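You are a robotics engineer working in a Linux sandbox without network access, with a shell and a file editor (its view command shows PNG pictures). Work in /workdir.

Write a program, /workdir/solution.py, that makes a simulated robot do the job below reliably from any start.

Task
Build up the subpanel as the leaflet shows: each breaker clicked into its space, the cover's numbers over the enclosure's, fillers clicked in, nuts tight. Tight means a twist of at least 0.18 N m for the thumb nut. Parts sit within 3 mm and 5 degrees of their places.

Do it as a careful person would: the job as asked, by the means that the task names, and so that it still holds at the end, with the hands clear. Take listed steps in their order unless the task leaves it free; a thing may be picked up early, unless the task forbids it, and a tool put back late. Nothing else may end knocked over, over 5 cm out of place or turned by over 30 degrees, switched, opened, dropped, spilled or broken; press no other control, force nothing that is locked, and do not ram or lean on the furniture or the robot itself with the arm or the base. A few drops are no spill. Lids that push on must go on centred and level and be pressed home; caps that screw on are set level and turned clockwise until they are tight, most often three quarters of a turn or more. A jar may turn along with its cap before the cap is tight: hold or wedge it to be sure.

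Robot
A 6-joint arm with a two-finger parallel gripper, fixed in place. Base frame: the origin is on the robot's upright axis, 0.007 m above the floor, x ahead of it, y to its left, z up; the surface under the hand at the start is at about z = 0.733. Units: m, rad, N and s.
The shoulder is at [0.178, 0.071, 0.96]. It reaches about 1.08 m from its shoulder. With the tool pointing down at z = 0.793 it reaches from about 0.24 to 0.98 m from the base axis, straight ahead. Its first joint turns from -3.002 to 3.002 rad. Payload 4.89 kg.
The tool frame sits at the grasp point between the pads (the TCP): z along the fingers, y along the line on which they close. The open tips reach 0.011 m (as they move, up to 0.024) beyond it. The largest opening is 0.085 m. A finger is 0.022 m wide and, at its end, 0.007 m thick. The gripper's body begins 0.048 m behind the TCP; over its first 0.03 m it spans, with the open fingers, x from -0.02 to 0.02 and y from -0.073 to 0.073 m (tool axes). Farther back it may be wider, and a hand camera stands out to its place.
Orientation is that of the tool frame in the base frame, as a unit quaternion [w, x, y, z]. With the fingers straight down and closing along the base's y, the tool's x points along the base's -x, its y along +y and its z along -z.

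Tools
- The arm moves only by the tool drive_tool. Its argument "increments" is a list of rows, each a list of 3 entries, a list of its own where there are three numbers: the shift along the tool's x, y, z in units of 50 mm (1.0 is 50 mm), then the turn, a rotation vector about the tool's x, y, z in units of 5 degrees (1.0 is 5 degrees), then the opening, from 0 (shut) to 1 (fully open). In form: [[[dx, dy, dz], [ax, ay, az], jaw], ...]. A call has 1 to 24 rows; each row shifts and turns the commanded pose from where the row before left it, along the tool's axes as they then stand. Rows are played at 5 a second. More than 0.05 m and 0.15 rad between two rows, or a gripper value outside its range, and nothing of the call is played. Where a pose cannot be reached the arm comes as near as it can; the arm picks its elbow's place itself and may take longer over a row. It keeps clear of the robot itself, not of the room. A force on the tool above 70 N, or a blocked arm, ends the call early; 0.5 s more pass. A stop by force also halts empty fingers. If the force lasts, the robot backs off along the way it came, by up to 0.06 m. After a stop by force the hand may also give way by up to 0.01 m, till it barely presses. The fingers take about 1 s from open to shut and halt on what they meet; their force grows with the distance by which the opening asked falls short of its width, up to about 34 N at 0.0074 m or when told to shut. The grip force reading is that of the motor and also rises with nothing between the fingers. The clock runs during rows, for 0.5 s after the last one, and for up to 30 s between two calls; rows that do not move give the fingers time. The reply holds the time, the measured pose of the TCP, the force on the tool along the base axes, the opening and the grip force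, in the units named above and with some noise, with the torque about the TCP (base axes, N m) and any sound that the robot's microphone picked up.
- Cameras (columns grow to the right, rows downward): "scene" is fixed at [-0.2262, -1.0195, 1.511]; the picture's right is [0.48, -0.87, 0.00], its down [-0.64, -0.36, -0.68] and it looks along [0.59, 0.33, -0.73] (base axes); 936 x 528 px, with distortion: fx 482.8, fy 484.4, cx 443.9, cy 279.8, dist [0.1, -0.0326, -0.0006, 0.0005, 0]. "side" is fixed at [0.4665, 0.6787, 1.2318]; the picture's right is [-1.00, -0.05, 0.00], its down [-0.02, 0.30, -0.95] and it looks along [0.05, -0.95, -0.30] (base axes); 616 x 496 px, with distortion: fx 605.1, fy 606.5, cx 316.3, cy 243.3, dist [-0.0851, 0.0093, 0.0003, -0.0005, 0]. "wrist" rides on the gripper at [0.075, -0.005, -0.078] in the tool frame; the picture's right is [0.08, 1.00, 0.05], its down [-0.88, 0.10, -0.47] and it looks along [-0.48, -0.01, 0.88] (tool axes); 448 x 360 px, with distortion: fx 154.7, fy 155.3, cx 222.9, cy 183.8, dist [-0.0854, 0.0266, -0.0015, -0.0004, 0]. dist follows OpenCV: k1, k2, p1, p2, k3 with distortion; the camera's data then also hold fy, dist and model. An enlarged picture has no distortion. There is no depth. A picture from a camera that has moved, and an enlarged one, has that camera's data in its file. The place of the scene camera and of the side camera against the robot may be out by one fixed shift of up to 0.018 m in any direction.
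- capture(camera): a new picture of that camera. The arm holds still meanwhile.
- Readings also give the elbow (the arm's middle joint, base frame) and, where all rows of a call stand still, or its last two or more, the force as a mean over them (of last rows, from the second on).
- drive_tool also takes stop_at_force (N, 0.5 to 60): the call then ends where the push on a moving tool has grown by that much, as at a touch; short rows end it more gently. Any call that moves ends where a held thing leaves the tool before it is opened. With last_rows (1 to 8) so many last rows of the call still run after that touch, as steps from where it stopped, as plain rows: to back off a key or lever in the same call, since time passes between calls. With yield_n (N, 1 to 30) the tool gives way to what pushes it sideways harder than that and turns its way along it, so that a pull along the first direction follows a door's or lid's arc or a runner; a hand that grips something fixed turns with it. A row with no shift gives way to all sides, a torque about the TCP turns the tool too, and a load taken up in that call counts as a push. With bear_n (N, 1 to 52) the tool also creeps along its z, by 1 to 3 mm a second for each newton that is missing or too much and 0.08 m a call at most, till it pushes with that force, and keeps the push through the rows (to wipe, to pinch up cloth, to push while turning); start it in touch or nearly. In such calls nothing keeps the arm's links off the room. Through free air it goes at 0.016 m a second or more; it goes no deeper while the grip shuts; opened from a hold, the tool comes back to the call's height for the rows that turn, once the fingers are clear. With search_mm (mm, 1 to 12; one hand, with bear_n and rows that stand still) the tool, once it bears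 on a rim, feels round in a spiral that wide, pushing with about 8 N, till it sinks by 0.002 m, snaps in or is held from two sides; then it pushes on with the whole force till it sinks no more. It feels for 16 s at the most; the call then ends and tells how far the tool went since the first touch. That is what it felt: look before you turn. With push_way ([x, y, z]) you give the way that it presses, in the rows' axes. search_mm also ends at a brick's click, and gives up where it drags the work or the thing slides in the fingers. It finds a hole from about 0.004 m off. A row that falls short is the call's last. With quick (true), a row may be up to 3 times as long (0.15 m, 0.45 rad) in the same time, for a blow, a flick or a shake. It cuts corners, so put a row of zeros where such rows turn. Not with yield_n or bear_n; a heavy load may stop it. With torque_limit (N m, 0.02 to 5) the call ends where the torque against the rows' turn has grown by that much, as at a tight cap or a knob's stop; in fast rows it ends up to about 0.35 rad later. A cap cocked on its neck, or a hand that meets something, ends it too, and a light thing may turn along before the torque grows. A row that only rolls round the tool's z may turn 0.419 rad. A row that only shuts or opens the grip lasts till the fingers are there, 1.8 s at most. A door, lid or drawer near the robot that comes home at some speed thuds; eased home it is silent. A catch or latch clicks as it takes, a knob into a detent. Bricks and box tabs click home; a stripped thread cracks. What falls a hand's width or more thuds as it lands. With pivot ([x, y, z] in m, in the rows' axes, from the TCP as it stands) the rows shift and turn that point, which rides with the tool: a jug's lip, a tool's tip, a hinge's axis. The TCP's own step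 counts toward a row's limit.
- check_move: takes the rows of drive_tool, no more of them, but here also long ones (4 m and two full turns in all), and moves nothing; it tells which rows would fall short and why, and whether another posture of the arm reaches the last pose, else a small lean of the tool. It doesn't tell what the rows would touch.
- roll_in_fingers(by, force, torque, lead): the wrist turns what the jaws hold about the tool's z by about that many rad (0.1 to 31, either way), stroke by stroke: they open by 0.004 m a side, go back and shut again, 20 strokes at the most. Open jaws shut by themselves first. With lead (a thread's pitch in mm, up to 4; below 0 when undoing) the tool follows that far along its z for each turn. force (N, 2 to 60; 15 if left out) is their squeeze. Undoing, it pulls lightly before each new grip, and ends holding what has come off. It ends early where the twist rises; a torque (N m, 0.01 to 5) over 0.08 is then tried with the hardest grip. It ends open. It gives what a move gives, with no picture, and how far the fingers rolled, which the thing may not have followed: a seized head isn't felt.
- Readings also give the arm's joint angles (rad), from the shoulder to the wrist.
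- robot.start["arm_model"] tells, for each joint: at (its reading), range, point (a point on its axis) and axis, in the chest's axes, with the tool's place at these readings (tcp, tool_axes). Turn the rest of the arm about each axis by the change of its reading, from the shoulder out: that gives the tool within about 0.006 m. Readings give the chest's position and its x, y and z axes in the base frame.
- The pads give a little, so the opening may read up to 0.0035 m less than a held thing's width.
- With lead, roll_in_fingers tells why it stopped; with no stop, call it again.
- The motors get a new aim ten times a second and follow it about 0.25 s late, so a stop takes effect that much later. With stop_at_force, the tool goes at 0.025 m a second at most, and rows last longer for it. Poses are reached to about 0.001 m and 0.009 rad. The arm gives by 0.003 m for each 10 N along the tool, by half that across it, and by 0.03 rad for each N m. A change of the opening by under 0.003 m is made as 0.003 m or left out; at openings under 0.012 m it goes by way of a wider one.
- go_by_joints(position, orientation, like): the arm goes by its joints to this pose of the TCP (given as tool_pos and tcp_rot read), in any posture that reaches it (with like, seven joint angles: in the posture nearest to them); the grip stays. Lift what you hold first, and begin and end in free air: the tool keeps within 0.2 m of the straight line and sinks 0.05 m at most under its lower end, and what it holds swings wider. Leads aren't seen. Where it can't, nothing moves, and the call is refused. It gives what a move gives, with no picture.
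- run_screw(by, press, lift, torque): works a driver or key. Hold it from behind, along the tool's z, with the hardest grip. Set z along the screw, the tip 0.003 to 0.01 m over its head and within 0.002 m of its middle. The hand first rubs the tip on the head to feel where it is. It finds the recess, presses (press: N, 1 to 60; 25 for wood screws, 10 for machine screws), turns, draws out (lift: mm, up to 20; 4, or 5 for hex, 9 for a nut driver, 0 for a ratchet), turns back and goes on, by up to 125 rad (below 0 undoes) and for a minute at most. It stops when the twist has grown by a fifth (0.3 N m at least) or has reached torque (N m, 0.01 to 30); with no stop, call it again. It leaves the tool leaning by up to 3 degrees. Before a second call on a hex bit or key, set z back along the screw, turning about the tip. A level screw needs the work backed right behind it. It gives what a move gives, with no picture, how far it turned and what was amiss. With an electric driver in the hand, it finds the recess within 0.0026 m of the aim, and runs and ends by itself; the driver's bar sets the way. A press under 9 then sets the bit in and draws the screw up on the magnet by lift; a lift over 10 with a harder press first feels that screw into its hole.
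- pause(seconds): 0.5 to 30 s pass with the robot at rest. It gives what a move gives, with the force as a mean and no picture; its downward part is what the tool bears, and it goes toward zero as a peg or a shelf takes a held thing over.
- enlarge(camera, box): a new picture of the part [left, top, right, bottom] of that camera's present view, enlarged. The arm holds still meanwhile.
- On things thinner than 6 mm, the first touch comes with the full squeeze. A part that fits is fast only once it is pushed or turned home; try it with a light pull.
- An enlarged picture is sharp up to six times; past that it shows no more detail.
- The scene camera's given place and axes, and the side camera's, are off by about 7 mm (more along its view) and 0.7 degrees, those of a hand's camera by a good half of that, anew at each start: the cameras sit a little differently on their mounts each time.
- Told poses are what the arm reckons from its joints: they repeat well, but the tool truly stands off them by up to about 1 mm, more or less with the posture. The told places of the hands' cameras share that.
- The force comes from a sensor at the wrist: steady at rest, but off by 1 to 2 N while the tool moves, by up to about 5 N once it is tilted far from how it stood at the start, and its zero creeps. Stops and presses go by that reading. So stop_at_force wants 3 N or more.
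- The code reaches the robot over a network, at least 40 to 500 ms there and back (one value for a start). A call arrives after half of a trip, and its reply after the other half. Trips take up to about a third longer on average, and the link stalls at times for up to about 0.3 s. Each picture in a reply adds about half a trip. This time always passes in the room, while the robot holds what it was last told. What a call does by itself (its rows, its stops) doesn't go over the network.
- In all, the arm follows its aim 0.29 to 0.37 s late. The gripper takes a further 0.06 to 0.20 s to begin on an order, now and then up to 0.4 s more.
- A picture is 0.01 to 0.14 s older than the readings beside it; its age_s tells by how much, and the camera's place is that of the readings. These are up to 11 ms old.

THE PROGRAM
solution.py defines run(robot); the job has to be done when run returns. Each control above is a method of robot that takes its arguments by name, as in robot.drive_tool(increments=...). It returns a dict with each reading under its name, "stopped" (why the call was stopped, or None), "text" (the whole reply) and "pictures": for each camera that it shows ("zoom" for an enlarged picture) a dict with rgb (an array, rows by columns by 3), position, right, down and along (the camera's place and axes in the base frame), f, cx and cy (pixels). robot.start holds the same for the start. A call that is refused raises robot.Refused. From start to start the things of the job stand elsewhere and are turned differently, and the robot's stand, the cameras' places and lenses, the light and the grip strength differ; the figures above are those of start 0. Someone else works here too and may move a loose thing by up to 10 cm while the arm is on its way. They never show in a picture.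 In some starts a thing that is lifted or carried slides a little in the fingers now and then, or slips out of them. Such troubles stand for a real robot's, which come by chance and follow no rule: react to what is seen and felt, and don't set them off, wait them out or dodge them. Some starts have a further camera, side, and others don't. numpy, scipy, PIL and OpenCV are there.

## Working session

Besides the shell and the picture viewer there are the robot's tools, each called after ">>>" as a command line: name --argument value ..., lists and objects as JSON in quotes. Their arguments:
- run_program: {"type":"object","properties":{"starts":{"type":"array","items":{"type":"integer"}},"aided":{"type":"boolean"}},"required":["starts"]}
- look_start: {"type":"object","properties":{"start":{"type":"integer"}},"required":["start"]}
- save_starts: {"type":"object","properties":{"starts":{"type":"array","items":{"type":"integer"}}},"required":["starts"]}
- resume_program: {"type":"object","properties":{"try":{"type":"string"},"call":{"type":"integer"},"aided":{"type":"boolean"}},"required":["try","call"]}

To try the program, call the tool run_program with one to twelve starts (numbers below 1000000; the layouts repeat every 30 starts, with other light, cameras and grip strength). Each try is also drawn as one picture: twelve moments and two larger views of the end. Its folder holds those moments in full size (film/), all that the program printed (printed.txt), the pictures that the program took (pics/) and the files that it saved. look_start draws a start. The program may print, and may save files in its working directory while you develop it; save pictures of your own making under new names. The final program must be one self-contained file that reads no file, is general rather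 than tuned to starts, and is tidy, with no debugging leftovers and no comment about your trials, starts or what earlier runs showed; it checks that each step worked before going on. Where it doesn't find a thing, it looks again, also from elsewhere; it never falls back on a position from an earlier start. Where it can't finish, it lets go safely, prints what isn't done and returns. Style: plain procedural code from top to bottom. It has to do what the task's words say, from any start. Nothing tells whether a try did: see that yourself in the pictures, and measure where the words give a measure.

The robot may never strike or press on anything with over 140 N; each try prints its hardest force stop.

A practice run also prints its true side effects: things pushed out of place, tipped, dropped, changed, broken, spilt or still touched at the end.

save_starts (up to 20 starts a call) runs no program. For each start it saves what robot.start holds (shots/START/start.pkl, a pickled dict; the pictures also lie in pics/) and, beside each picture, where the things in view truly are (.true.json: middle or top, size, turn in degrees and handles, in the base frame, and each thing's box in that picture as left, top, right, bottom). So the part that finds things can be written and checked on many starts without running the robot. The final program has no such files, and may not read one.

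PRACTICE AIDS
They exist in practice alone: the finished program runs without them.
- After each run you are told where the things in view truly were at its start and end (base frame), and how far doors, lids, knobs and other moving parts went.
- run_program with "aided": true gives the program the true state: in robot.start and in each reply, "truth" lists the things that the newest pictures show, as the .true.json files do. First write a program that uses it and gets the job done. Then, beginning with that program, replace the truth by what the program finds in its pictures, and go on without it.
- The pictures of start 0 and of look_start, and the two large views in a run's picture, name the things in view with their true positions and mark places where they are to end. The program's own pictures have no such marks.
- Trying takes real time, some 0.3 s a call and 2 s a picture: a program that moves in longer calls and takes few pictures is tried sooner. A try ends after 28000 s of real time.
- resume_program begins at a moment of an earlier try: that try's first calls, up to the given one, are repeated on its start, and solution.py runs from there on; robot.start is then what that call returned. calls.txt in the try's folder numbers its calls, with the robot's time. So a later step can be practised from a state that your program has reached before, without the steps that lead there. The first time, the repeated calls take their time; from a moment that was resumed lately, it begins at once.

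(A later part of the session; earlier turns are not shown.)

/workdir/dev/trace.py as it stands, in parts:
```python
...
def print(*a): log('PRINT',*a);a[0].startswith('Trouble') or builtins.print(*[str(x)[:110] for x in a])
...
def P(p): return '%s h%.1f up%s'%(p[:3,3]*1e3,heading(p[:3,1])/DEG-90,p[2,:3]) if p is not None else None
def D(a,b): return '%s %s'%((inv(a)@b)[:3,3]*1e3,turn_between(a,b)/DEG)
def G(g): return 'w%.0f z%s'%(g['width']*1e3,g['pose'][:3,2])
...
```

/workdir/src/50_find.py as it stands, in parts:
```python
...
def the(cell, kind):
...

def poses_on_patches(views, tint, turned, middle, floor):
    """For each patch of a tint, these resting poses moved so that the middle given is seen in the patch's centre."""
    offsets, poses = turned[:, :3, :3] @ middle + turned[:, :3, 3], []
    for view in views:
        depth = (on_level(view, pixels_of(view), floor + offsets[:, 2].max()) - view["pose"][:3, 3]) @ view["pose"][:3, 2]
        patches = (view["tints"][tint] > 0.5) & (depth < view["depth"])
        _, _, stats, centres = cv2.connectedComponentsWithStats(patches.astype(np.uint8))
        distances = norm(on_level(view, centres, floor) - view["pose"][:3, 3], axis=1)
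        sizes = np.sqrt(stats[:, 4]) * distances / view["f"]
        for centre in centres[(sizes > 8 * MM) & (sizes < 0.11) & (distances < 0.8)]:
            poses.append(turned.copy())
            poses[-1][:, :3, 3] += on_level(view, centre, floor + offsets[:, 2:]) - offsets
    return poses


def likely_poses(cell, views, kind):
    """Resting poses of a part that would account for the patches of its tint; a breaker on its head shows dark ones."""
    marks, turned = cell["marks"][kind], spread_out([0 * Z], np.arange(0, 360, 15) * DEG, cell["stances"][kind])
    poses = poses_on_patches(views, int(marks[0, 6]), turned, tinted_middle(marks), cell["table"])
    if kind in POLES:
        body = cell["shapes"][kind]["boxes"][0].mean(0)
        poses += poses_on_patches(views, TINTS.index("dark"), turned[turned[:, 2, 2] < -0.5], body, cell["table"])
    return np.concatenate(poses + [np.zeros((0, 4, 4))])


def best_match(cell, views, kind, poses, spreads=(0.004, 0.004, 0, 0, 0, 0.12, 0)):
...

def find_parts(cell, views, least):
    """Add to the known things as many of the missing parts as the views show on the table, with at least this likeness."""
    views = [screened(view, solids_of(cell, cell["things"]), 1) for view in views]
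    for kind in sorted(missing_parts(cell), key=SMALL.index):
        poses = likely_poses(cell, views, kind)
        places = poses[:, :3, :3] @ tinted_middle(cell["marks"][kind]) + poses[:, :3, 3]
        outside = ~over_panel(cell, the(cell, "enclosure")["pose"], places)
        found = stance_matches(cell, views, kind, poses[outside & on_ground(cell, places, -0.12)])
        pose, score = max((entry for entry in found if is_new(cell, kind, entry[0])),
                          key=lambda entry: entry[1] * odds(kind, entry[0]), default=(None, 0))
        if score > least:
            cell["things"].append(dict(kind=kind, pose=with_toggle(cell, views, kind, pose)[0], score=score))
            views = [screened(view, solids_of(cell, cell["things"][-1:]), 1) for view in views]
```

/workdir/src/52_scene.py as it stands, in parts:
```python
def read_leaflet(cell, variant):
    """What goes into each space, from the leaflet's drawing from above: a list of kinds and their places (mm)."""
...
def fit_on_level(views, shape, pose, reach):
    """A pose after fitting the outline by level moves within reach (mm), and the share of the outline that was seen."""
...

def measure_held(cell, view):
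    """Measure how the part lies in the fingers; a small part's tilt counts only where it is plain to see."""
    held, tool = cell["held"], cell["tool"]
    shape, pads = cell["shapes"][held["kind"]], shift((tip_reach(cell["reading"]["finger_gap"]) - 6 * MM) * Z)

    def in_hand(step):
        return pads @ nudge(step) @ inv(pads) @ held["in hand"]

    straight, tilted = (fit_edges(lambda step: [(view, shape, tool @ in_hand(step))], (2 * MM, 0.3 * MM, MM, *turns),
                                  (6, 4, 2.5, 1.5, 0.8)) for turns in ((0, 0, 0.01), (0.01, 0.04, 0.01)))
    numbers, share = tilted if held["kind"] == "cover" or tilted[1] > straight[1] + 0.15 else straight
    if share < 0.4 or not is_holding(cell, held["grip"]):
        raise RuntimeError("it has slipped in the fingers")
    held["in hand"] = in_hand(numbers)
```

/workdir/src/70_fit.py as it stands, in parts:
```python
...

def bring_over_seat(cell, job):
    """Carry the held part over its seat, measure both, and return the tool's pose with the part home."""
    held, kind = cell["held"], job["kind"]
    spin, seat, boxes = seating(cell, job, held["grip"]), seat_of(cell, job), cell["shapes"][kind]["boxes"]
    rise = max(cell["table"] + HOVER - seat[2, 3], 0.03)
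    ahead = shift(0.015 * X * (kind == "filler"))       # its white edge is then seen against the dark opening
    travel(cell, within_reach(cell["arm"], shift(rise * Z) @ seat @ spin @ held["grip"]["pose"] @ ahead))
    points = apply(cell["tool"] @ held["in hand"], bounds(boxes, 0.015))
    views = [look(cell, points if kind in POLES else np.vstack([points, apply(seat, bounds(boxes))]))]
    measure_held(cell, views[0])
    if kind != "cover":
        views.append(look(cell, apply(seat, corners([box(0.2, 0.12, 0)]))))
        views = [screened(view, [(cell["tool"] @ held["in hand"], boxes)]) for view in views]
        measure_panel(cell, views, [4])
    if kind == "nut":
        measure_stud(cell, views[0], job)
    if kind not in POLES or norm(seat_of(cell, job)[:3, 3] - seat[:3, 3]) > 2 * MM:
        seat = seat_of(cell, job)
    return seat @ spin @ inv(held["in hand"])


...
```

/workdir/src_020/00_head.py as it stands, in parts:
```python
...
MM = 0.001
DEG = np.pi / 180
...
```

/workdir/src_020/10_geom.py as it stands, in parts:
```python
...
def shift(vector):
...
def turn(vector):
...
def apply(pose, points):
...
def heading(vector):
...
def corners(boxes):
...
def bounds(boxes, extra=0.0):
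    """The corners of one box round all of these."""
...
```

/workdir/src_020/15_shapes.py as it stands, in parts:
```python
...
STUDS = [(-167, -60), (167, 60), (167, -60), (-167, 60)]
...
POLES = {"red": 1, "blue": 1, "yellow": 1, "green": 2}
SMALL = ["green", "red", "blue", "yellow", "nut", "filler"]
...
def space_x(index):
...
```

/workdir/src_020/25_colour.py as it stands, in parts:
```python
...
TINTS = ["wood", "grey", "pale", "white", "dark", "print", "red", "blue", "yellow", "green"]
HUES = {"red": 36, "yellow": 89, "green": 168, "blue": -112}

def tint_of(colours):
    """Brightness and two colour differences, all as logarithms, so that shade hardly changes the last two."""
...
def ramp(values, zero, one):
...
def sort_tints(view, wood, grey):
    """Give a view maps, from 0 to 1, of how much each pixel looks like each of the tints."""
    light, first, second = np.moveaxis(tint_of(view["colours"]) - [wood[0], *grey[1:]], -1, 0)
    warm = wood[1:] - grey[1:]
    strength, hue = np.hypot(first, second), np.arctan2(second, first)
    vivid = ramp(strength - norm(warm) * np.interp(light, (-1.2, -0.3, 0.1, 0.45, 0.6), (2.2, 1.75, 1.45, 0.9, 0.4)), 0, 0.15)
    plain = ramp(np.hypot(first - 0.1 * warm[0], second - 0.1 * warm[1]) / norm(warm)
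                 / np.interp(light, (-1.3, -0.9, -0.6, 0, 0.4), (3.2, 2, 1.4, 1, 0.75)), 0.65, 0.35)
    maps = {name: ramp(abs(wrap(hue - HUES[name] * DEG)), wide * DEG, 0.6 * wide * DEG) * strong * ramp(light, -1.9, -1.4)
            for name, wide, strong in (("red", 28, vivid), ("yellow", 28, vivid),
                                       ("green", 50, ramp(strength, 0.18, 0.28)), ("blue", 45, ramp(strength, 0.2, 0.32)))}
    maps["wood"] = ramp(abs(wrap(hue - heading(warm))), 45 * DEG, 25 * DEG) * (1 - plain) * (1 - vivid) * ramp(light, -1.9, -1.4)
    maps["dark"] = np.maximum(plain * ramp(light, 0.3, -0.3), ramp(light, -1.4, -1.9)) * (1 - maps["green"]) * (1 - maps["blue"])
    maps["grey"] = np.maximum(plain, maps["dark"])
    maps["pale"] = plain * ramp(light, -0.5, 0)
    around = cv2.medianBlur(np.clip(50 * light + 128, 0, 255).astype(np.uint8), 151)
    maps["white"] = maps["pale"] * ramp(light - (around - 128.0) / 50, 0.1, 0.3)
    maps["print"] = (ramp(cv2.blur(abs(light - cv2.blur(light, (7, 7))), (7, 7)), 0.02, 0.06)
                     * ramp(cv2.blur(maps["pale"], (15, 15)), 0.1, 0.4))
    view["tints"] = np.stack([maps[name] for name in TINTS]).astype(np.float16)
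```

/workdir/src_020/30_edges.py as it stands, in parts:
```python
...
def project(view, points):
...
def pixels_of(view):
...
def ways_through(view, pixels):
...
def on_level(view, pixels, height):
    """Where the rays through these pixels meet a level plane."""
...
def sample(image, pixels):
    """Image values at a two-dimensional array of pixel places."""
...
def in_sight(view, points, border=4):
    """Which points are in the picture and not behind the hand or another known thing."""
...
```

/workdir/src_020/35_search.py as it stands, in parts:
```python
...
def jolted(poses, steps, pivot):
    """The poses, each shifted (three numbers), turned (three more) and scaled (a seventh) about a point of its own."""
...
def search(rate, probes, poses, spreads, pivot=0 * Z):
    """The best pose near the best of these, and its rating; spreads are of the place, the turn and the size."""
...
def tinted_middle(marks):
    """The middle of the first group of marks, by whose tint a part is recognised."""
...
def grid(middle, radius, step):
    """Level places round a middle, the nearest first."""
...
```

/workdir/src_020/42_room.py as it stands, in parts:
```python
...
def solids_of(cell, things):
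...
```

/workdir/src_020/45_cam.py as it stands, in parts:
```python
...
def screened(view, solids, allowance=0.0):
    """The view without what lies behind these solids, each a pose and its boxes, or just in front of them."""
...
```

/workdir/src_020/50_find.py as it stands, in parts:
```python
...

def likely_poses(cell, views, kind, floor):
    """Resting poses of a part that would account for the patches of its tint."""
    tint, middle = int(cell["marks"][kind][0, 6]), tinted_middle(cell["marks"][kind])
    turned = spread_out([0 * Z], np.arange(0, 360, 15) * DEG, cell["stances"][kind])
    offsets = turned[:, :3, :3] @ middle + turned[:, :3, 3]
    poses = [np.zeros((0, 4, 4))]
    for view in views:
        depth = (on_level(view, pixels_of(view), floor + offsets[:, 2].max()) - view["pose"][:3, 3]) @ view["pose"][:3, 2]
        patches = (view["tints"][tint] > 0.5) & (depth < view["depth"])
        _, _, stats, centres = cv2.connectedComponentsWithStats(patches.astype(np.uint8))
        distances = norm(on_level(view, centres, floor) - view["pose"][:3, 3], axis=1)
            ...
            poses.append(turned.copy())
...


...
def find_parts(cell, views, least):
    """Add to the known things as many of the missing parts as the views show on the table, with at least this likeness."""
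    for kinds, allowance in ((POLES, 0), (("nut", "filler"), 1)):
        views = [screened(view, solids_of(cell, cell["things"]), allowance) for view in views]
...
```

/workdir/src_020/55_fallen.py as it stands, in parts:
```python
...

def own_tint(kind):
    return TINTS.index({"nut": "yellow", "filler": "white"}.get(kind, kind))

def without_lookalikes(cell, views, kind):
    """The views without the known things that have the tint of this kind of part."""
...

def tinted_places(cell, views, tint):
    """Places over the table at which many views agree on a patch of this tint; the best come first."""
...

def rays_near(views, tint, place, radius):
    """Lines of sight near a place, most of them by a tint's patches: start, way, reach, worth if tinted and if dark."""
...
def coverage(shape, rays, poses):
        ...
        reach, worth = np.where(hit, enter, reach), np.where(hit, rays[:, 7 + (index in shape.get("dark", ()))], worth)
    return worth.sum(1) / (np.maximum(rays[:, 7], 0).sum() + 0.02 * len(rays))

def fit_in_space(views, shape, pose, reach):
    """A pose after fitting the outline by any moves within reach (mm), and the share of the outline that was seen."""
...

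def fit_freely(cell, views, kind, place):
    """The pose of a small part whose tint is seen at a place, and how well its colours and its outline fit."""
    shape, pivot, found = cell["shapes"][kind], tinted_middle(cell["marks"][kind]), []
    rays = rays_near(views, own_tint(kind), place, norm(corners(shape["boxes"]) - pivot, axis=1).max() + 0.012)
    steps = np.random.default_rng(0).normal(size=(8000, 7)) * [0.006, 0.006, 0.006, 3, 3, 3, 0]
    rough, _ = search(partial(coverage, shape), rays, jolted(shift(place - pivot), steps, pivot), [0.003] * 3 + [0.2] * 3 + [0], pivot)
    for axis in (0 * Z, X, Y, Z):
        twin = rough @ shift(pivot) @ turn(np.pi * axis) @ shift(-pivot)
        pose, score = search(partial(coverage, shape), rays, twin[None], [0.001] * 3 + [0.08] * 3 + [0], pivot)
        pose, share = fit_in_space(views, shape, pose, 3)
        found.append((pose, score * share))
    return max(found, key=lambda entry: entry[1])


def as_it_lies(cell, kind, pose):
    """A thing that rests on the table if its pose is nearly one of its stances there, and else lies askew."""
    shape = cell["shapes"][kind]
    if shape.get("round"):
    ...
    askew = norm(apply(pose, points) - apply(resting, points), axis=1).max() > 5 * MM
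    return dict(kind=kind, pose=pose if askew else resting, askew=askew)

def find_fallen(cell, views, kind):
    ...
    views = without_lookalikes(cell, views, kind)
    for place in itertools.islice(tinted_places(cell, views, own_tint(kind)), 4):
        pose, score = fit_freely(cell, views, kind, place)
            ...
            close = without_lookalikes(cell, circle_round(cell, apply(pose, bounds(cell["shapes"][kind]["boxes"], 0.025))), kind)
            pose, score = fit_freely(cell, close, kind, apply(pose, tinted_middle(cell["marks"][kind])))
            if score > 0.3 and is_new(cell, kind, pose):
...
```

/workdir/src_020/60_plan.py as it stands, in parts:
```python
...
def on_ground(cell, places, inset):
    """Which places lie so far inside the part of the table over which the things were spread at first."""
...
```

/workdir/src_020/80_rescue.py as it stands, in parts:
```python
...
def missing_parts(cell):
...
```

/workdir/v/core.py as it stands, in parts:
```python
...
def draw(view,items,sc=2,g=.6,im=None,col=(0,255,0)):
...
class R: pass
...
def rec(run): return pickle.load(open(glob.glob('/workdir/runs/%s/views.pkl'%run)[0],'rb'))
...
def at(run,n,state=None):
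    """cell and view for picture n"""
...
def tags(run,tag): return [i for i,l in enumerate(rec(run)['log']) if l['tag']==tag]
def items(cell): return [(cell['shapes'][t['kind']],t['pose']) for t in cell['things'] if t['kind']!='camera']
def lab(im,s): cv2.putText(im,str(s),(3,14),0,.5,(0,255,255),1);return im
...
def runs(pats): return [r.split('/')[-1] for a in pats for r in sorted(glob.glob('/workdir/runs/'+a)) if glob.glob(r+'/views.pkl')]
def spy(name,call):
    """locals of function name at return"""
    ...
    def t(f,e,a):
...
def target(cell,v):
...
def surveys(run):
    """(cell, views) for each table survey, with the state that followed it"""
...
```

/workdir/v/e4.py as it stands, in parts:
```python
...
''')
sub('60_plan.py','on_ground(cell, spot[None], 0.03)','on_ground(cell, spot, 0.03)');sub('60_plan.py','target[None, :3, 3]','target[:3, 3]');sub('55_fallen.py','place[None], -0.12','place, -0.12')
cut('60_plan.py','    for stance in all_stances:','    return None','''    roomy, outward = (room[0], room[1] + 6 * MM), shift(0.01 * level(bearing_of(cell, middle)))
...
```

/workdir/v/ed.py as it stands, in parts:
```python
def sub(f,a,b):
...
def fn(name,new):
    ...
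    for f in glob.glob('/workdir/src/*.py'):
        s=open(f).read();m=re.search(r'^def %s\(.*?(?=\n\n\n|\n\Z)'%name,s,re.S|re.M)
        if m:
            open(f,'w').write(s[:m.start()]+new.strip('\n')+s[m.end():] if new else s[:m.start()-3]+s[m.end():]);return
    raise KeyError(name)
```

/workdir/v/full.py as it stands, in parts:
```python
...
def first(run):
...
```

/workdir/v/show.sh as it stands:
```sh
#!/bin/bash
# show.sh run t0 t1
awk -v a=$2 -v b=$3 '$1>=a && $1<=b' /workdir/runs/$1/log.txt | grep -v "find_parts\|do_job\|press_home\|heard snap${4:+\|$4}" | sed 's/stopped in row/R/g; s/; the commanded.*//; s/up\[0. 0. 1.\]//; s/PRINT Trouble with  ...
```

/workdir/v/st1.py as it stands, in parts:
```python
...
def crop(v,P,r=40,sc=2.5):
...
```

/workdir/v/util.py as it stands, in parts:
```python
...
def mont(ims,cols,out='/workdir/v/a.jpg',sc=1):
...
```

View /workdir/v/a.jpg

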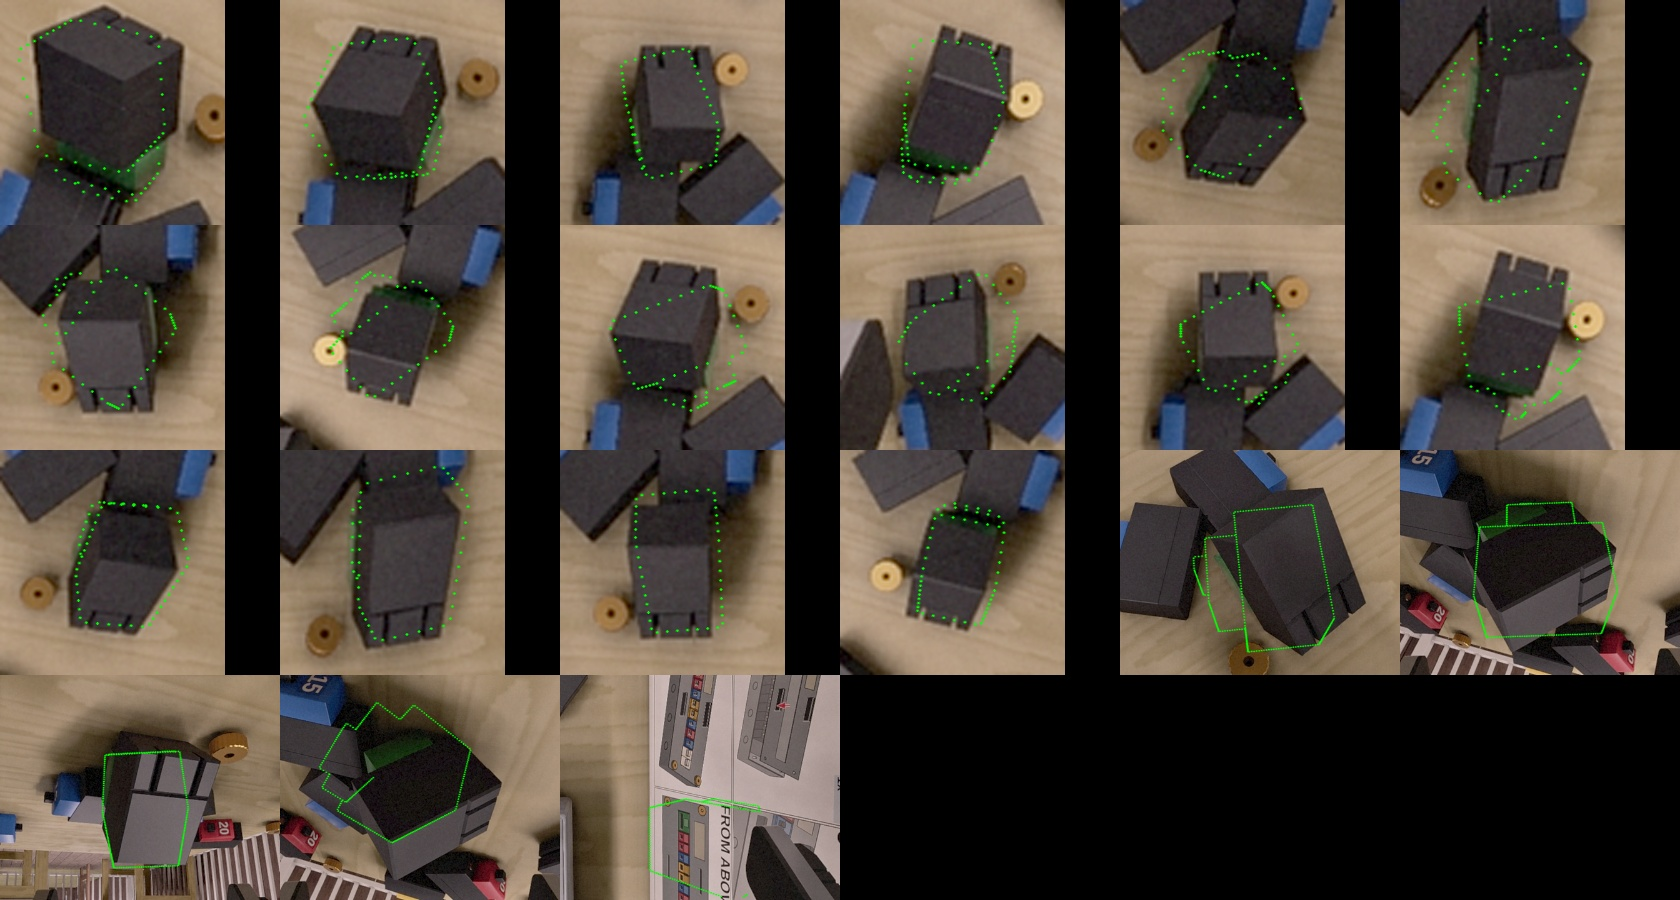

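```bash
cd /workdir && export OMP_NUM_THREADS=1 && cat > /tmp/e7.py <<'EOF'
import sys,re; sys.path.insert(0,'/workdir/v')
from ed import *
def old(name):
    s=open('/workdir/src_020/50_find.py').read();return re.search(r'^def %s\(.*?(?=\n\n\n|\n\Z)'%name,s,re.S|re.M).group(0)
fn('poses_on_patches','')
fn('likely_poses',old('likely_poses').replace('(cell, views, kind, floor):','(cell, views, kind):').replace('    tint, middle = int(cell["marks"][kind][0, 6]), tinted_middle(cell["marks"][kind])','    tint, middle, floor = int(cell["marks"][kind][0, 6]), tinted_middle(cell["marks"][kind]), cell["table"]'))
fn('find_parts',old('find_parts').replace('''    for kinds, allowance in''','''    views = [screened(view, solids_of(cell, [the(cell, "leaflet")]), 0.04) for view in views]
    for kinds, allowance in'''))
fn('own_tint','''
def traces(cell, view, kind):
    """Two maps of a view: of this kind of part's own tint, and of a breaker's dark body against the bare table."""
    bare = (view["depth"] > 1) & on_ground(cell, on_level(view, pixels_of(view), cell["table"]), 0) & (kind in POLES)
    tinted, dark = (view["tints"][TINTS.index(name)] for name in ({"nut": "yellow", "filler": "white"}.get(kind, kind), "dark"))
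    return np.float32([tinted, dark * bare])
''')
fn('tinted_places','''
def traced_places(cell, views, kind):
    """Places over the table at which many views agree on traces of this kind of part; the best come first."""
    places = grid(the(cell, "enclosure")["pose"][:3, 3], 0.8, 0.008)
    places = places[on_ground(cell, places, -0.12), None] + np.outer(np.arange(0.006, 0.13, 0.008), Z)
    hits, seen = 0.0, 1.5
    for view in views:
        pixels = project(view, places)
        visible = (places - view["pose"][:3, 3]) @ view["pose"][:3, 2] < sample(view["depth"], pixels)
        hits, seen = hits + visible * sample(cv2.blur(traces(cell, view, kind).max(0), (5, 5)), pixels), seen + visible
    places, votes = places.reshape(-1, 3), (hits / seen).ravel()
    while votes.max() > 0.25:
        near = norm(places - places[votes.argmax()], axis=1) < 0.06
        yield places[near & (votes > 0.8 * votes.max())].mean(0)
        votes[near] = 0
''')
fn('rays_near','''
def rays_near(cell, views, kind, place, radius):
    """Lines of sight near a place, most of them by a part's traces: start, way, reach, worth if tinted and if dark."""
    rows, chances = [np.zeros(9)], [[1e-9]]
    for view in views:
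        distance = max(apply(inv(view["pose"]), place)[2], 0.01)
        pixel, (tinted, body), dark = distance / view["f"], traces(cell, view, kind), view["tints"][TINTS.index("dark")]
        near = (norm(pixels_of(view) - project(view, place), axis=2) * pixel < radius) & (view["depth"] > distance - 0.02)
        apart = cv2.distanceTransform((tinted + body < 0.5).astype(np.uint8), cv2.DIST_L2, 3)[near] * pixel
        rows.append(np.c_[np.tile(view["pose"][:3, 3], (len(apart), 1)), ways_through(view, pixels_of(view)[near]),
                          view["depth"][near], 2 * tinted[near] - 1, (0.6 * dark + 0.4 * body - 0.5 - 0.5 * tinted)[near]])
        chances.append(np.where(apart < 5 * MM, 1, 0.08) * pixel)
    chances = np.concatenate(chances)
    return np.random.default_rng(0).choice(np.vstack(rows), 2400, p=chances / chances.sum()).astype(np.float32)
''')
sub('55_fallen.py','np.maximum(rays[:, 7], 0).sum()','rays[:, 7:].max(1, initial=0).sum()')
fn('fit_freely','''
def fit_freely(cell, views, kind, place):
    """The pose of a small part whose traces are seen at a place, and how well its colours and its outline fit."""
    shape, found = cell["shapes"][kind], []
    pivots = tinted_middle(cell["marks"][kind]), shape["boxes"][:2].mean((0, 1))
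    rays = rays_near(cell, views, kind, place, norm(corners(shape["boxes"]) - pivots[0], axis=1).max() + 0.012)
    steps = np.random.default_rng(0).normal(size=(6000, 7)) * [0.006, 0.006, 0.006, 3, 3, 3, 0]
    for pivot in pivots[:1 + (kind in POLES)]:
        rate, starts = partial(coverage, shape), jolted(shift(place - pivot), steps, pivot)
        rough, _ = search(rate, rays, starts, [0.003] * 3 + [0.2] * 3 + [0], pivot)
        for axis in (0 * Z, X, Y, Z):
            twin = rough @ shift(pivot) @ turn(np.pi * axis) @ shift(-pivot)
            pose, score = search(rate, rays, twin[None], [0.001] * 3 + [0.08] * 3 + [0], pivot)
            pose, share = fit_in_space(views, shape, pose, 3)
            found.append((pose, score * share))
    return max(found, key=lambda entry: entry[1])
''')
sub('55_fallen.py','tinted_places(cell, views, own_tint(kind))','traced_places(cell, views, kind)')
sub('55_fallen.py','fit_freely(cell, close, kind, apply(pose, tinted_middle(cell["marks"][kind])))','fit_freely(cell, close, kind, place)')
sub('55_fallen.py','''    return dict(kind=kind, pose=pose if askew else resting, askew=askew)''','''    return dict(kind=kind, pose=pose if askew else resting, askew=askew or (kind in POLES and pose[2, 2] < -0.5))''')
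sub('55_fallen.py','''"""A thing that rests on the table if its pose is nearly one of its stances there, and else lies askew."""''','''"""A thing that rests on the table if its pose is nearly one of its stances; others, and breakers on their heads, lie askew."""''')
EOF
python3 /tmp/e7.py; cd v; cat > fl2.py <<'EOF'
"""fl2.py run:survey_index ... : the free search on a recorded survey (+ following circle views)"""
from core import *
from st1 import crop
import core,time
ims=[]
def show(cell,V,kind,p,txt,k=2):
    sh=cell['shapes'][kind];c=apply(p,bounds(sh['boxes']).mean(0));R=norm(np.ptp(bounds(sh['boxes']),axis=0))*.6
    W=[v for v in V if in_sight({**v,'screens':[]},c[None],25)[0]] or V
    for v in [W[i] for i in np.linspace(len(W)//3,len(W)-1,k).astype(int)]:
        r=int(v['f']*R/norm(c-v['pose'][:3,3]));w=crop(v,c,r);w['tone']=w['rgb']
        ims.append(lab(cv2.resize(draw(w,[(sh,p)],85/r,.6),(170,170)),txt) if w['rgb'].size else np.zeros((170,170,3),np.uint8));txt=''
for a in sys.argv[1:]:
    run,I=a.split(':');T=tags(run,'survey');G=[[n for _,n in g] for _,g in itertools.groupby(enumerate(T),lambda e:e[1]-e[0])];F=tags(run,'fallen')
    for i in map(int,I.split(',')):
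        N=G[i][-11:];f=[n for n in F if N[-1]<n<N[-1]+18]
        if not f: print(a,'no circle');continue
        cell=at(run,f[0])[0];kind=missing_parts(cell)[0];t0=time.time()
        V=without_lookalikes(cell,[at(run,n,f[0])[1] for n in N+f[:8]],kind);o=[]
        for place in itertools.islice(traced_places(cell,V,kind),3):
            p,s=fit_freely(cell,V,kind,place);o.append('%.2f'%s)
            if s>.25: break
        if len(f)>=16 and o:
            C=without_lookalikes(cell,[at(run,n,f[0])[1] for n in f[8:16]],kind)
            if in_sight({**C[3],'screens':[]},place[None])[0]: V=C;p,s=fit_freely(cell,V,kind,place);o.append('close %.2f'%s)
        if o: print(run,i,kind,o,(apply(p,bounds(cell['shapes'][kind]['boxes']).mean(0))*1e3).round(),p[2,:3],'t%.0f'%(time.time()-t0));show(cell,V,kind,p,'%s:%d %.2f'%(run[9:],i,s))
        else: print(run,i,kind,'nothing')
mont(ims,8)
EOF
python3 fl2.py 023_start61:1,2,3,4,5; grep -c "as_it_lies" ../runs/0{19,23}_*/log.txt | grep -v ":0"
```

```text
023_start61 1 green ['0.69'] [784.  54. 775.] [-0.01  0.73 -0.69] t8
023_start61 2 green ['0.70'] [784.  54. 775.] [-0.02  0.73 -0.69] t8
023_start61 3 green ['0.72'] [784.  54. 775.] [ 0.02 -0.73 -0.69] t8
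023_start61 4 green ['0.56'] [784.  46. 773.] [ 0.03 -0.4  -0.91] t8
023_start61 5 green ['0.72'] [784.  54. 776.] [ 0.01 -0.73 -0.68] t8
../runs/019_start20/log.txt:2
../runs/019_start21/log.txt:6
../runs/019_start25/log.txt:3
../runs/019_start28/log.txt:1
../runs/019_start29/log.txt:12
../runs/019_start3/log.txt:13
../runs/019_start4/log.txt:7
../runs/023_start60/log.txt:1
../runs/023_start61/log.txt:5
../runs/023_start68/log.txt:1
../runs/023_start70/log.txt:1
```

View /workdir/v/a.jpg

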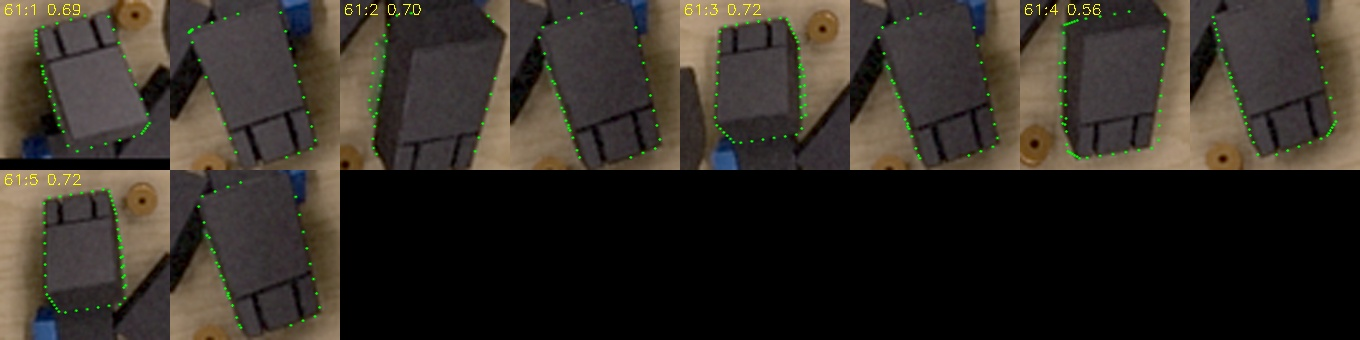

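```bash
cd /workdir/v && export OMP_NUM_THREADS=1 && python3 - <<'EOF'
from core import *
for run in runs(['019_*','023_start6[08]','023_start70']):
    T=tags(run,'survey');G=[[n for _,n in g] for _,g in itertools.groupby(enumerate(T),lambda e:e[1]-e[0])];F=tags(run,'fallen');o=[]
    for i,g in enumerate(G):
        f=[n for n in F if g[-1]<n<g[-1]+18]
        if f:
            st=rec(run)['log'][f[0]]['state'];m=missing_parts(st)
            if len(m)==1: o.append('%d%s'%(i,m[0][0]))
    if o: print(run,*o)
    rec.cache_clear()
EOF
```

```text
019_start20 4n
019_start21 1g 2g 3g 4g
019_start25 1g 2g 3g 4g 5g 6g
019_start28 2r
019_start29 3b 5b 7b 9b
019_start3 1r 2y 3b 9n
019_start4 1b 2y 4b 8f 9f 10f 11f 12f 13f
023_start60 1r
023_start68 2b 3b
```

```bash
cd /workdir/v && export OMP_NUM_THREADS=1 && python3 fl2.py 019_start20:4 019_start21:1,3 019_start25:1,4 019_start28:2 019_start29:3 019_start3:1,2,3,9 019_start4:1,2,4,8,10 023_start60:1 023_start68:2,3 | cut -c10-
```

```text
20 4 nut ['0.78', 'close 0.73'] [ 857. -411.  804.] [-0.01 -0.    1.  ] t11
21 1 green ['0.79'] [ 943. -139.  776.] [1.   0.01 0.02] t6
21 3 green ['0.84'] [ 944. -139.  775.] [1.   0.01 0.02] t6
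25 1 green ['0.62'] [850. -17. 758.] [ 1.   -0.01 -0.01] t6
25 4 green ['0.68', 'close 0.60'] [850. -17. 759.] [ 1.   -0.01  0.  ] t12
28 2 red ['0.63', 'close 0.63'] [840. 340. 769.] [0.01 0.   1.  ] t11
29 3 blue ['0.08', '0.03', '0.05'] [682.  15. 739.] [0.29 0.64 0.71] t16
3 1 red ['0.57', 'close 0.53'] [797. -44. 770.] [0.97 0.17 0.17] t12
3 2 yellow ['0.57', 'close 0.56'] [797.  87. 770.] [-1.    0.05 -0.  ] t12
3 3 blue ['0.47', 'close 0.53'] [790. 107. 786.] [-0.45  0.09  0.89] t12
3 9 nut ['0.54', 'close 0.54'] [ 775. -150.  808.] [-0.03 -0.   -1.  ] t10
4 1 blue ['0.74', 'close 0.68'] [341. 242. 747.] [1.   0.03 0.01] t11
4 2 yellow ['0.57', 'close 0.65'] [655.  81. 767.] [-0.94  0.2  -0.27] t12
4 4 blue ['0.62', 'close 0.58'] [632. 236. 812.] [0.99 0.02 0.15] t12
4 8 filler ['0.36'] [664.  60. 787.] [ 0.22 -0.79  0.58] t5
4 10 filler ['0.36', 'close 0.18'] [666.  58. 785.] [ 0.21 -0.91  0.36] t8
60 1 red ['0.42'] [ 590. -537.  770.] [-0.01  0.01  1.  ] t7
68 2 blue ['0.72'] [532. 443. 772.] [-0.01  0.    1.  ] t6
68 3 blue ['0.68', 'close 0.71'] [534. 442. 773.] [-0.01 -0.    1.  ] t12
```

View /workdir/v/a.jpg

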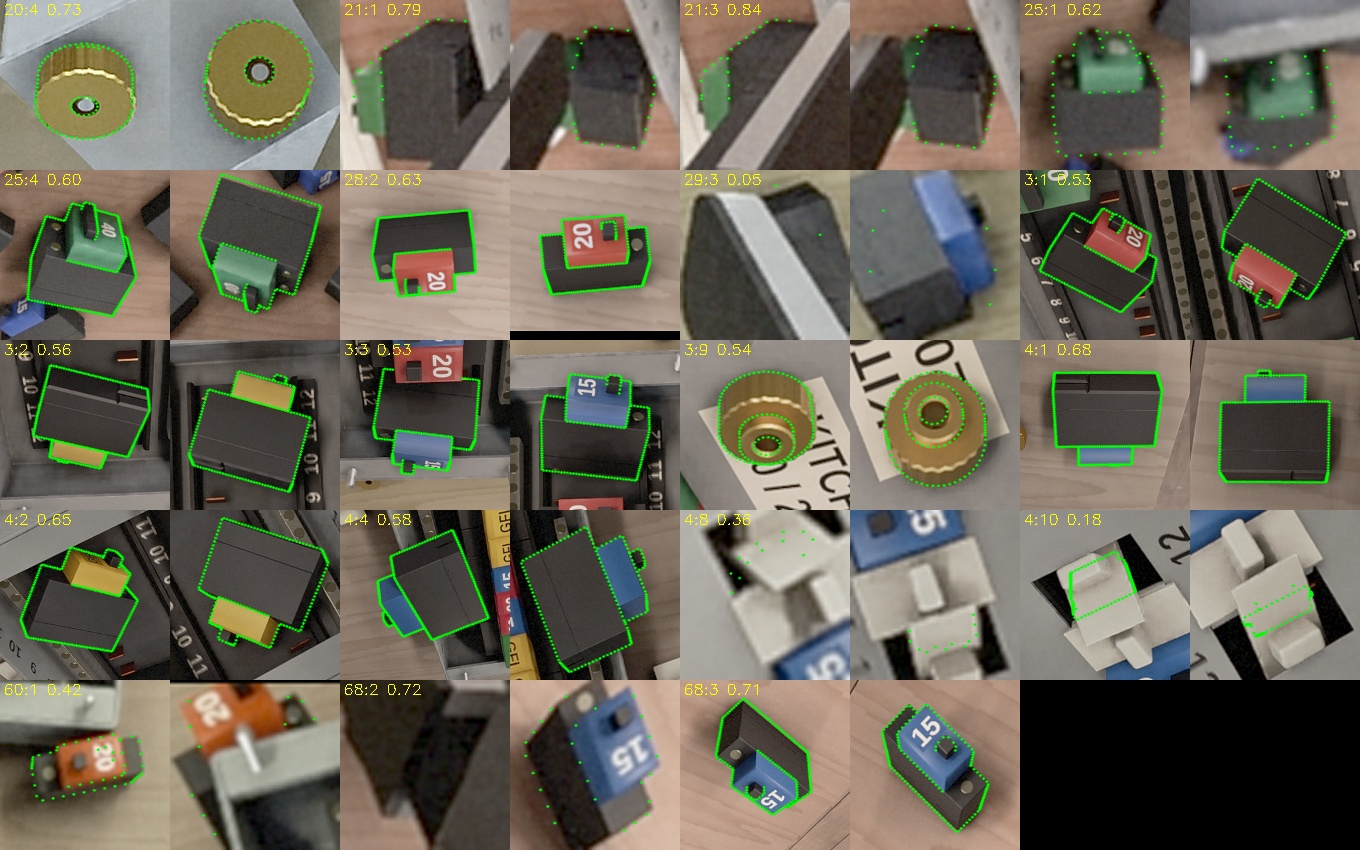

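```bash
cd /workdir/v && export OMP_NUM_THREADS=1 && cat > hu.py <<'EOF'
from core import *
R_={}
for run in runs(sys.argv[1:]):
    d={}
    for n in tags(run,'measure_held')+tags(run,'bring_over_seat'):
        st=rec(run)['log'][n]['state']
        if not st['held'] or st['held']['kind'] not in POLES or st['held']['kind'] in d: continue
        c,v=at(run,n);k=c['held']['kind']
        # preceding locate view, upright part
        m=max(x for x in tags(run,'locate') if x<n);c,v=at(run,m);t=target(c,v)
        if t['kind']!=k or t['pose'][2,2]<.9: continue
        p=fit_on_level([v],c['shapes'][k],best_match(c,[v],k,t['pose'][None])[0],6)[0];M=c['marks'][k];M=M[(M[:,8]==0)&(M[:,5]>.5)]
        px=project(v,apply(p,M[:,:3]));T=tint_of(sample(v['colours'],px[None])[0])-[c['wood'][0],*c['grey'][1:]];s=np.hypot(T[:,1],T[:,2]);T=T[s>np.median(s)]
        w=c['wood'][1:]-c['grey'][1:]
        d[k]='%s h%4.0f s%.2f l%4.1f m%.2f'%(k[0],np.median(np.arctan2(T[:,2],T[:,1]))/DEG,np.median(s[s>np.median(s)]),np.median(T[:,0]),np.median(sample(v['tints'][TINTS.index(k)].astype('f4'),px[None])[0][s>np.median(s)]))
    if d: print(run[9:],'w h%.0f s%.2f'%(heading(w)/DEG,norm(w)),'|',' | '.join(d[k] for k in POLES if k in d))
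    rec.cache_clear()
EOF
python3 hu.py '023_*' '019_start2[0468]' '018_start1[24679]'
```

```text
60 w h62 s0.33 | r h  60 s2.08 l-0.1 m0.36 | b h-106 s0.98 l-0.0 m1.00 | y h  84 s1.60 l-0.1 m1.00 | g h 175 s0.71 l-0.4 m1.00
62 w h61 s0.43 | r h  42 s1.39 l-0.2 m1.00 | b h-112 s0.94 l-0.0 m1.00 | y h  81 s1.09 l 0.2 m1.00 | g h 167 s0.62 l-0.5 m1.00
63 w h72 s0.40 | r h  52 s1.74 l 0.2 m1.00 | b h-102 s0.88 l-0.1 m1.00 | y h  83 s1.42 l 0.4 m1.00 | g h 166 s0.54 l-0.5 m1.00
64 w h77 s0.58 | r h  20 s1.79 l 0.4 m1.00 | b h-121 s1.34 l 0.2 m1.00 | y h  81 s1.98 l 0.4 m1.00 | g h 153 s0.79 l-0.3 m1.00
65 w h67 s0.35 | r h  30 s1.29 l-0.6 m1.00 | b h-116 s0.84 l-0.5 m1.00 | y h  79 s1.11 l-0.2 m1.00 | g h 159 s0.63 l-0.8 m1.00
66 w h55 s0.41 | r h  39 s1.30 l-0.1 m1.00 | b h-114 s0.96 l 0.0 m1.00 | y h  83 s1.18 l 0.2 m1.00 | g h 165 s0.64 l-0.4 m1.00
68 w h52 s0.36 | r h  27 s1.32 l-0.3 m1.00 | b h-118 s0.98 l-0.3 m1.00 | y h  77 s0.99 l 0.1 m1.00 | g h 154 s0.68 l-1.0 m1.00
69 w h78 s0.33 | r h  42 s1.28 l 0.0 m1.00 | b h-110 s0.87 l 0.0 m1.00 | y h  82 s1.12 l 0.3 m1.00 | g h 167 s0.53 l-0.5 m1.00
70 w h60 s0.26 | r h  56 s1.74 l-0.2 m0.74 | b h-108 s0.90 l-0.5 m1.00 | y h  84 s1.27 l-0.0 m1.00 | g h 173 s0.61 l-0.7 m1.00
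71 w h80 s0.50 | r h  30 s1.36 l 0.0 m1.00 | b h-116 s1.02 l 0.2 m1.00 | y h  80 s1.44 l 0.4 m1.00 | g h 161 s0.75 l-0.2 m1.00
73 w h56 s0.23 | r h  23 s1.07 l 0.1 m1.00 | b h-119 s0.82 l 0.1 m1.00 | y h  78 s0.90 l 0.4 m1.00 | g h 155 s0.53 l-0.5 m1.00
20 w h73 s0.35 | r h  39 s1.38 l 0.2 m1.00 | b h-113 s1.00 l 0.2 m1.00 | y h  81 s1.38 l 0.1 m1.00 | g h 168 s0.63 l-0.5 m1.00
24 w h63 s0.32 | r h  37 s1.53 l-0.1 m1.00 | b h-113 s0.96 l-0.3 m1.00 | y h  80 s1.50 l 0.0 m1.00 | g h 162 s0.69 l-0.5 m1.00
26 w h55 s0.38 | r h  21 s1.37 l 0.0 m1.00 | b h-120 s1.12 l 0.1 m1.00 | y h  77 s1.31 l 0.2 m1.00 | g h 159 s0.75 l-0.6 m1.00
28 w h63 s0.30 | r h  41 s1.43 l-0.1 m1.00 | b h-112 s0.93 l-0.3 m1.00 | y h  82 s1.19 l 0.0 m1.00 | g h 163 s0.63 l-0.6 m1.00
12 w h62 s0.43 | r h  34 s1.70 l-0.0 m1.00 | b h-117 s1.16 l-0.4 m1.00 | y h  80 s1.60 l 0.1 m1.00 | g h 158 s0.80 l-0.5 m1.00
14 w h69 s0.29 | r h  26 s1.27 l 0.1 m1.00 | b h-118 s1.04 l-0.1 m1.00 | y h  80 s1.13 l 0.2 m1.00 | g h 154 s0.59 l-0.4 m1.00
16 w h69 s0.37 | r h  46 s1.70 l 0.2 m1.00 | b h-112 s1.15 l-0.5 m1.00 | y h  84 s1.65 l 0.1 m1.00 | g h 168 s0.71 l-0.7 m1.00
17 w h79 s0.35 | r h  46 s1.52 l-0.0 m1.00 | b h-110 s1.05 l-0.1 m1.00 | y h  83 s1.22 l 0.3 m1.00 | g h 172 s0.62 l-0.5 m1.00
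19 w h65 s0.32 | r h  35 s1.78 l 0.0 m1.00 | b h-117 s1.18 l-0.1 m1.00 | y h  81 s1.54 l 0.2 m1.00 | g h 161 s0.78 l-0.7 m1.00
```

```bash
cd /workdir/v && export OMP_NUM_THREADS=1 && cat > hu2.py <<'EOF'
from core import *
import core
core.travel=lambda *a:None
for run in runs(sys.argv[1:]):
    N=tags(run,'read_leaflet')
    if not N: continue
    c,v=at(run,N[-1]);core.look=lambda *a:v;l=spy('read_leaflet',lambda:read_leaflet(c,0));P=l['plate']
    def at_(x,y):
        a,b=round(90+x/2),round(40+y/2);t=np.median(P[b-4:b+5,a-4:a+5],(0,1))-np.median(P,(0,1));return t[0],np.hypot(*t[1:]),np.arctan2(t[2],t[1])/DEG
    R_=np.array([at_(space_x(i),8) for i in range(12)]+[at_(*s) for s in STUDS])
    o=' '.join('%s%.2f/%.0f'%(k,R_[I,1].min(),R_[I,2].mean()) for k,I in dict(g=[0,1],r=[2,3,8],b=[4,7,9],y=[5,6],n=[12,13,14,15]).items())+' f%.2f/l%.2f'%(R_[10:12,1].max(),R_[10:12,0].min())
    cell,V=next((s for s in surveys(run) if s[0]['jobs']));D={}
    for v in V:
        v=screened(v,solids_of(cell,[t for t in cell['things'] if t['kind'] not in SMALL]))
        for t in cell['things']:
            if t['kind'] in('red','yellow','nut'):
                M=cell['marks'][t['kind']];M=M[M[:,8]==0];p=apply(t['pose'],M[:,:3]);ok=in_sight(v,p)&(((v['pose'][:3,3]-p)*(M[:,3:6]@t['pose'][:3,:3].T)).sum(1)>.15)
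                if ok.any(): D.setdefault(t['kind'],[]).append(tint_of(sample(v['colours'],project(v,p[ok])[None])[0])-[cell['wood'][0],*cell['grey'][1:]])
    q=''
    for k in('red','yellow','nut'):
        T=np.vstack(D[k]);q+=' %s h%.0f-%.0f a%.2f-%.2f'%(k[0],*np.percentile(np.arctan2(T[:,2],T[:,1])/DEG,(20,85)),*np.percentile(T[:,1],(20,90)))
    print(run[9:],'%.2f'%l['score'],o,'|',q);rec.cache_clear()
EOF
python3 hu2.py '023_*' '019_start2[0468]' '018_start1[24679]'
```

```text
60 0.85 g0.49/177 r0.94/51 b0.55/-105 y1.19/81 n0.82/77 f0.06/l0.56 |  r h50-59 a0.48-1.08 y h83-87 a0.06-0.18 n h79-85 a0.05-0.21
61 0.81 g0.63/156 r0.88/26 b0.62/-118 y1.13/73 n0.75/68 f0.11/l0.69 |  r h23-30 a0.65-1.34 y h77-80 a0.18-0.32 n h72-80 a0.13-0.38
62 0.86 g0.48/167 r0.80/40 b0.50/-111 y0.97/76 n0.71/73 f0.08/l0.61 |  r h39-44 a0.64-1.07 y h80-84 a0.08-0.24 n h75-88 a0.04-0.25
63 0.84 g0.47/173 r0.84/48 b0.53/-107 y1.04/80 n0.74/77 f0.03/l0.47 |  r h46-53 a0.72-1.10 y h78-83 a0.12-0.32 n h76-80 a0.15-0.29
64 0.82 g0.67/157 r0.94/25 b0.67/-118 y1.30/75 n0.90/69 f0.08/l0.52 |  r h22-28 a0.78-1.51 y h76-80 a0.24-0.44 n h73-85 a0.11-0.40
65 0.86 g0.49/161 r0.74/32 b0.50/-114 y0.88/73 n0.66/69 f0.07/l0.57 |  r h30-36 a0.63-1.11 y h75-81 a0.11-0.29 n h73-83 a0.05-0.26
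66 0.84 g0.48/165 r0.74/38 b0.50/-111 y0.94/77 n0.69/73 f0.02/l0.45 |  r h38-42 a0.71-1.09 y h81-84 a0.07-0.22 n h75-82 a0.10-0.28
68 0.87 g0.49/155 r0.75/27 b0.50/-115 y0.89/72 n0.67/68 f0.06/l0.56 |  r h25-31 a0.80-1.23 y h75-80 a0.15-0.31 n h71-84 a0.05-0.31
69 0.84 g0.43/166 r0.72/41 b0.47/-109 y0.86/77 n0.64/73 f0.05/l0.50 |  r h39-43 a0.64-0.98 y h81-84 a0.08-0.21 n h77-84 a0.05-0.19
70 0.86 g0.48/173 r0.85/49 b0.53/-107 y1.04/79 n0.75/76 f0.07/l0.59 |  r h48-53 a0.60-0.95 y h81-86 a0.08-0.20 n h77-84 a0.08-0.23
71 0.85 g0.53/158 r0.82/31 b0.56/-115 y1.06/75 n0.75/70 f0.09/l0.50 |  r h30-34 a0.75-1.21 y h78-80 a0.20-0.28 n h75-80 a0.12-0.31
73 0.83 g0.42/155 r0.60/26 b0.42/-117 y0.71/73 n0.54/68 f0.05/l0.42 |  r h23-27 a0.57-0.99 y h75-79 a0.13-0.23 n h69-89 a0.06-0.27
20 0.86 g0.52/167 r0.82/39 b0.53/-111 y0.98/76 n0.72/72 f0.11/l0.55 |  r h38-42 a0.61-1.12 y h78-82 a0.15-0.26 n h76-81 a0.16-0.26
24 0.86 g0.54/162 r0.86/36 b0.56/-113 y1.02/75 n0.76/71 f0.10/l0.62 |  r h35-40 a0.67-1.26 y h77-81 a0.16-0.29 n h73-81 a0.12-0.31
26 0.85 g0.56/155 r0.82/25 b0.56/-117 y1.02/72 n0.74/67 f0.09/l0.52 |  r h23-30 a0.57-1.22 y h75-78 a0.21-0.31 n h69-73 a0.24-0.34
28 0.84 g0.47/164 r0.77/39 b0.50/-111 y0.97/77 n0.70/73 f0.06/l0.52 |  r h39-43 a0.62-1.02 y h80-84 a0.12-0.22 n h75-81 a0.09-0.24
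12 0.84 g0.61/158 r0.87/33 b0.59/-114 y1.08/75 n0.80/71 f0.04/l0.55 |  r h32-36 a0.82-1.36 y h79-83 a0.12-0.30 n h74-98 a-0.02-0.36
14 0.79 g0.47/156 r0.69/29 b0.48/-117 y0.84/73 n0.61/69 f0.06/l0.41 |  r h27-35 a0.62-1.11 y h77-81 a0.13-0.25 n h72-77 a0.17-0.28
16 0.85 g0.54/165 r0.92/43 b0.58/-110 y1.22/79 n0.84/75 f0.04/l0.53 |  r h43-49 a0.64-1.16 y h82-85 a0.11-0.26 n h77-84 a0.10-0.28
17 0.85 g0.50/170 r0.86/44 b0.51/-108 y1.05/78 n0.78/74 f0.11/l0.62 |  r h43-49 a0.63-1.08 y h82-85 a0.07-0.17 n h78-86 a0.07-0.22
19 0.87 g0.62/162 r0.96/35 b0.63/-113 y1.25/76 n0.89/71 f0.11/l0.60 |  r h34-39 a0.83-1.44 y h78-83 a0.12-0.32 n h74-81 a0.12-0.33
```

```bash
cd /workdir && export OMP_NUM_THREADS=1 && python3 - <<'EOF'
import sys; sys.path.insert(0,'/workdir/v')
from ed import *
sub('25_colour.py','"red": 36,','"red": 39,')
sub('25_colour.py','("red", 28, vivid)','("red", 38, vivid * ramp(first, 0.3, 0.5))')
sub('25_colour.py','''for name, wide, strong in (("red", 38, vivid * ramp(first, 0.3, 0.5)), ("yellow", 28, vivid),''','''for name, wide, strong in (("red", 38, vivid * ramp(first, 0.3, 0.5)), ("yellow", 28, vivid),''')
EOF
cd v; sed -i 's/if not cell\[.jobs.\] or i>3/if not cell["jobs"] or o/' fp.py; (timeout 550 python3 fp.py '023_start6[0-5]' '019_start2[0468]' > /tmp/a.txt 2>&1 & timeout 550 python3 fp.py '023_start6[6-9]' '023_start7*' '018_start1[2467]' > /tmp/b.txt 2>&1; wait); cat /tmp/a.txt /tmp/b.txt | tr '\n' ';'; python3 names.py; cd ..; v/show.sh 023_start68 1030 1075; ./build.sh dev/trace.py; rm -rf runs/*/pics
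```

```text
Traceback (most recent call last):;  File "/workdir/v/fp.py", line 10, in <module>;    t0=time.time();find_parts(cell,V,.7);find_parts(cell,V,.42);new=cell['things'][n:];                   ~~~~~~~~~~^^^^^^^^^^^;  File "<string>", line 995, in find_parts;TypeError: likely_poses() takes 3 positional arguments but 4 were given;Traceback (most recent call last):;  File "/workdir/v/fp.py", line 10, in <module>;    t0=time.time();find_parts(cell,V,.7);find_parts(cell,V,.42);new=cell['things'][n:];                   ~~~~~~~~~~^^^^^^^^^^^;  File "<string>", line 995, in find_parts;TypeError: likely_poses() takes 3 positional arguments but 4 were given;unused ['FRAMES', 'layout', '_t']
_tracer {'arg', 'event'}
 1039 panel v94 enclosure sh 0.89 [827.2 82. 734.8] h-72.8 
 1048 locate v95 blue 0.018 sh 0.99 sc 0.81 [-2.1 -1.4 0. ] [0. 0. 1.2]
 1058 close_on v95 blue [532.8 442. 734.8] h89.9 w41 z[ 0. 0. -1.] gap 41.2
 1068 held v96 sh 0.59 [ 1. 0.4 -1.4] [ 0. 0. -0.6] tilted 0.63 [0.7 5. 0.5]
 1068 panel v97 enclosure sh 0.96 [827. 81.8 734.8] h-72.9 
 1074 !! blue: it met something above its seat
```

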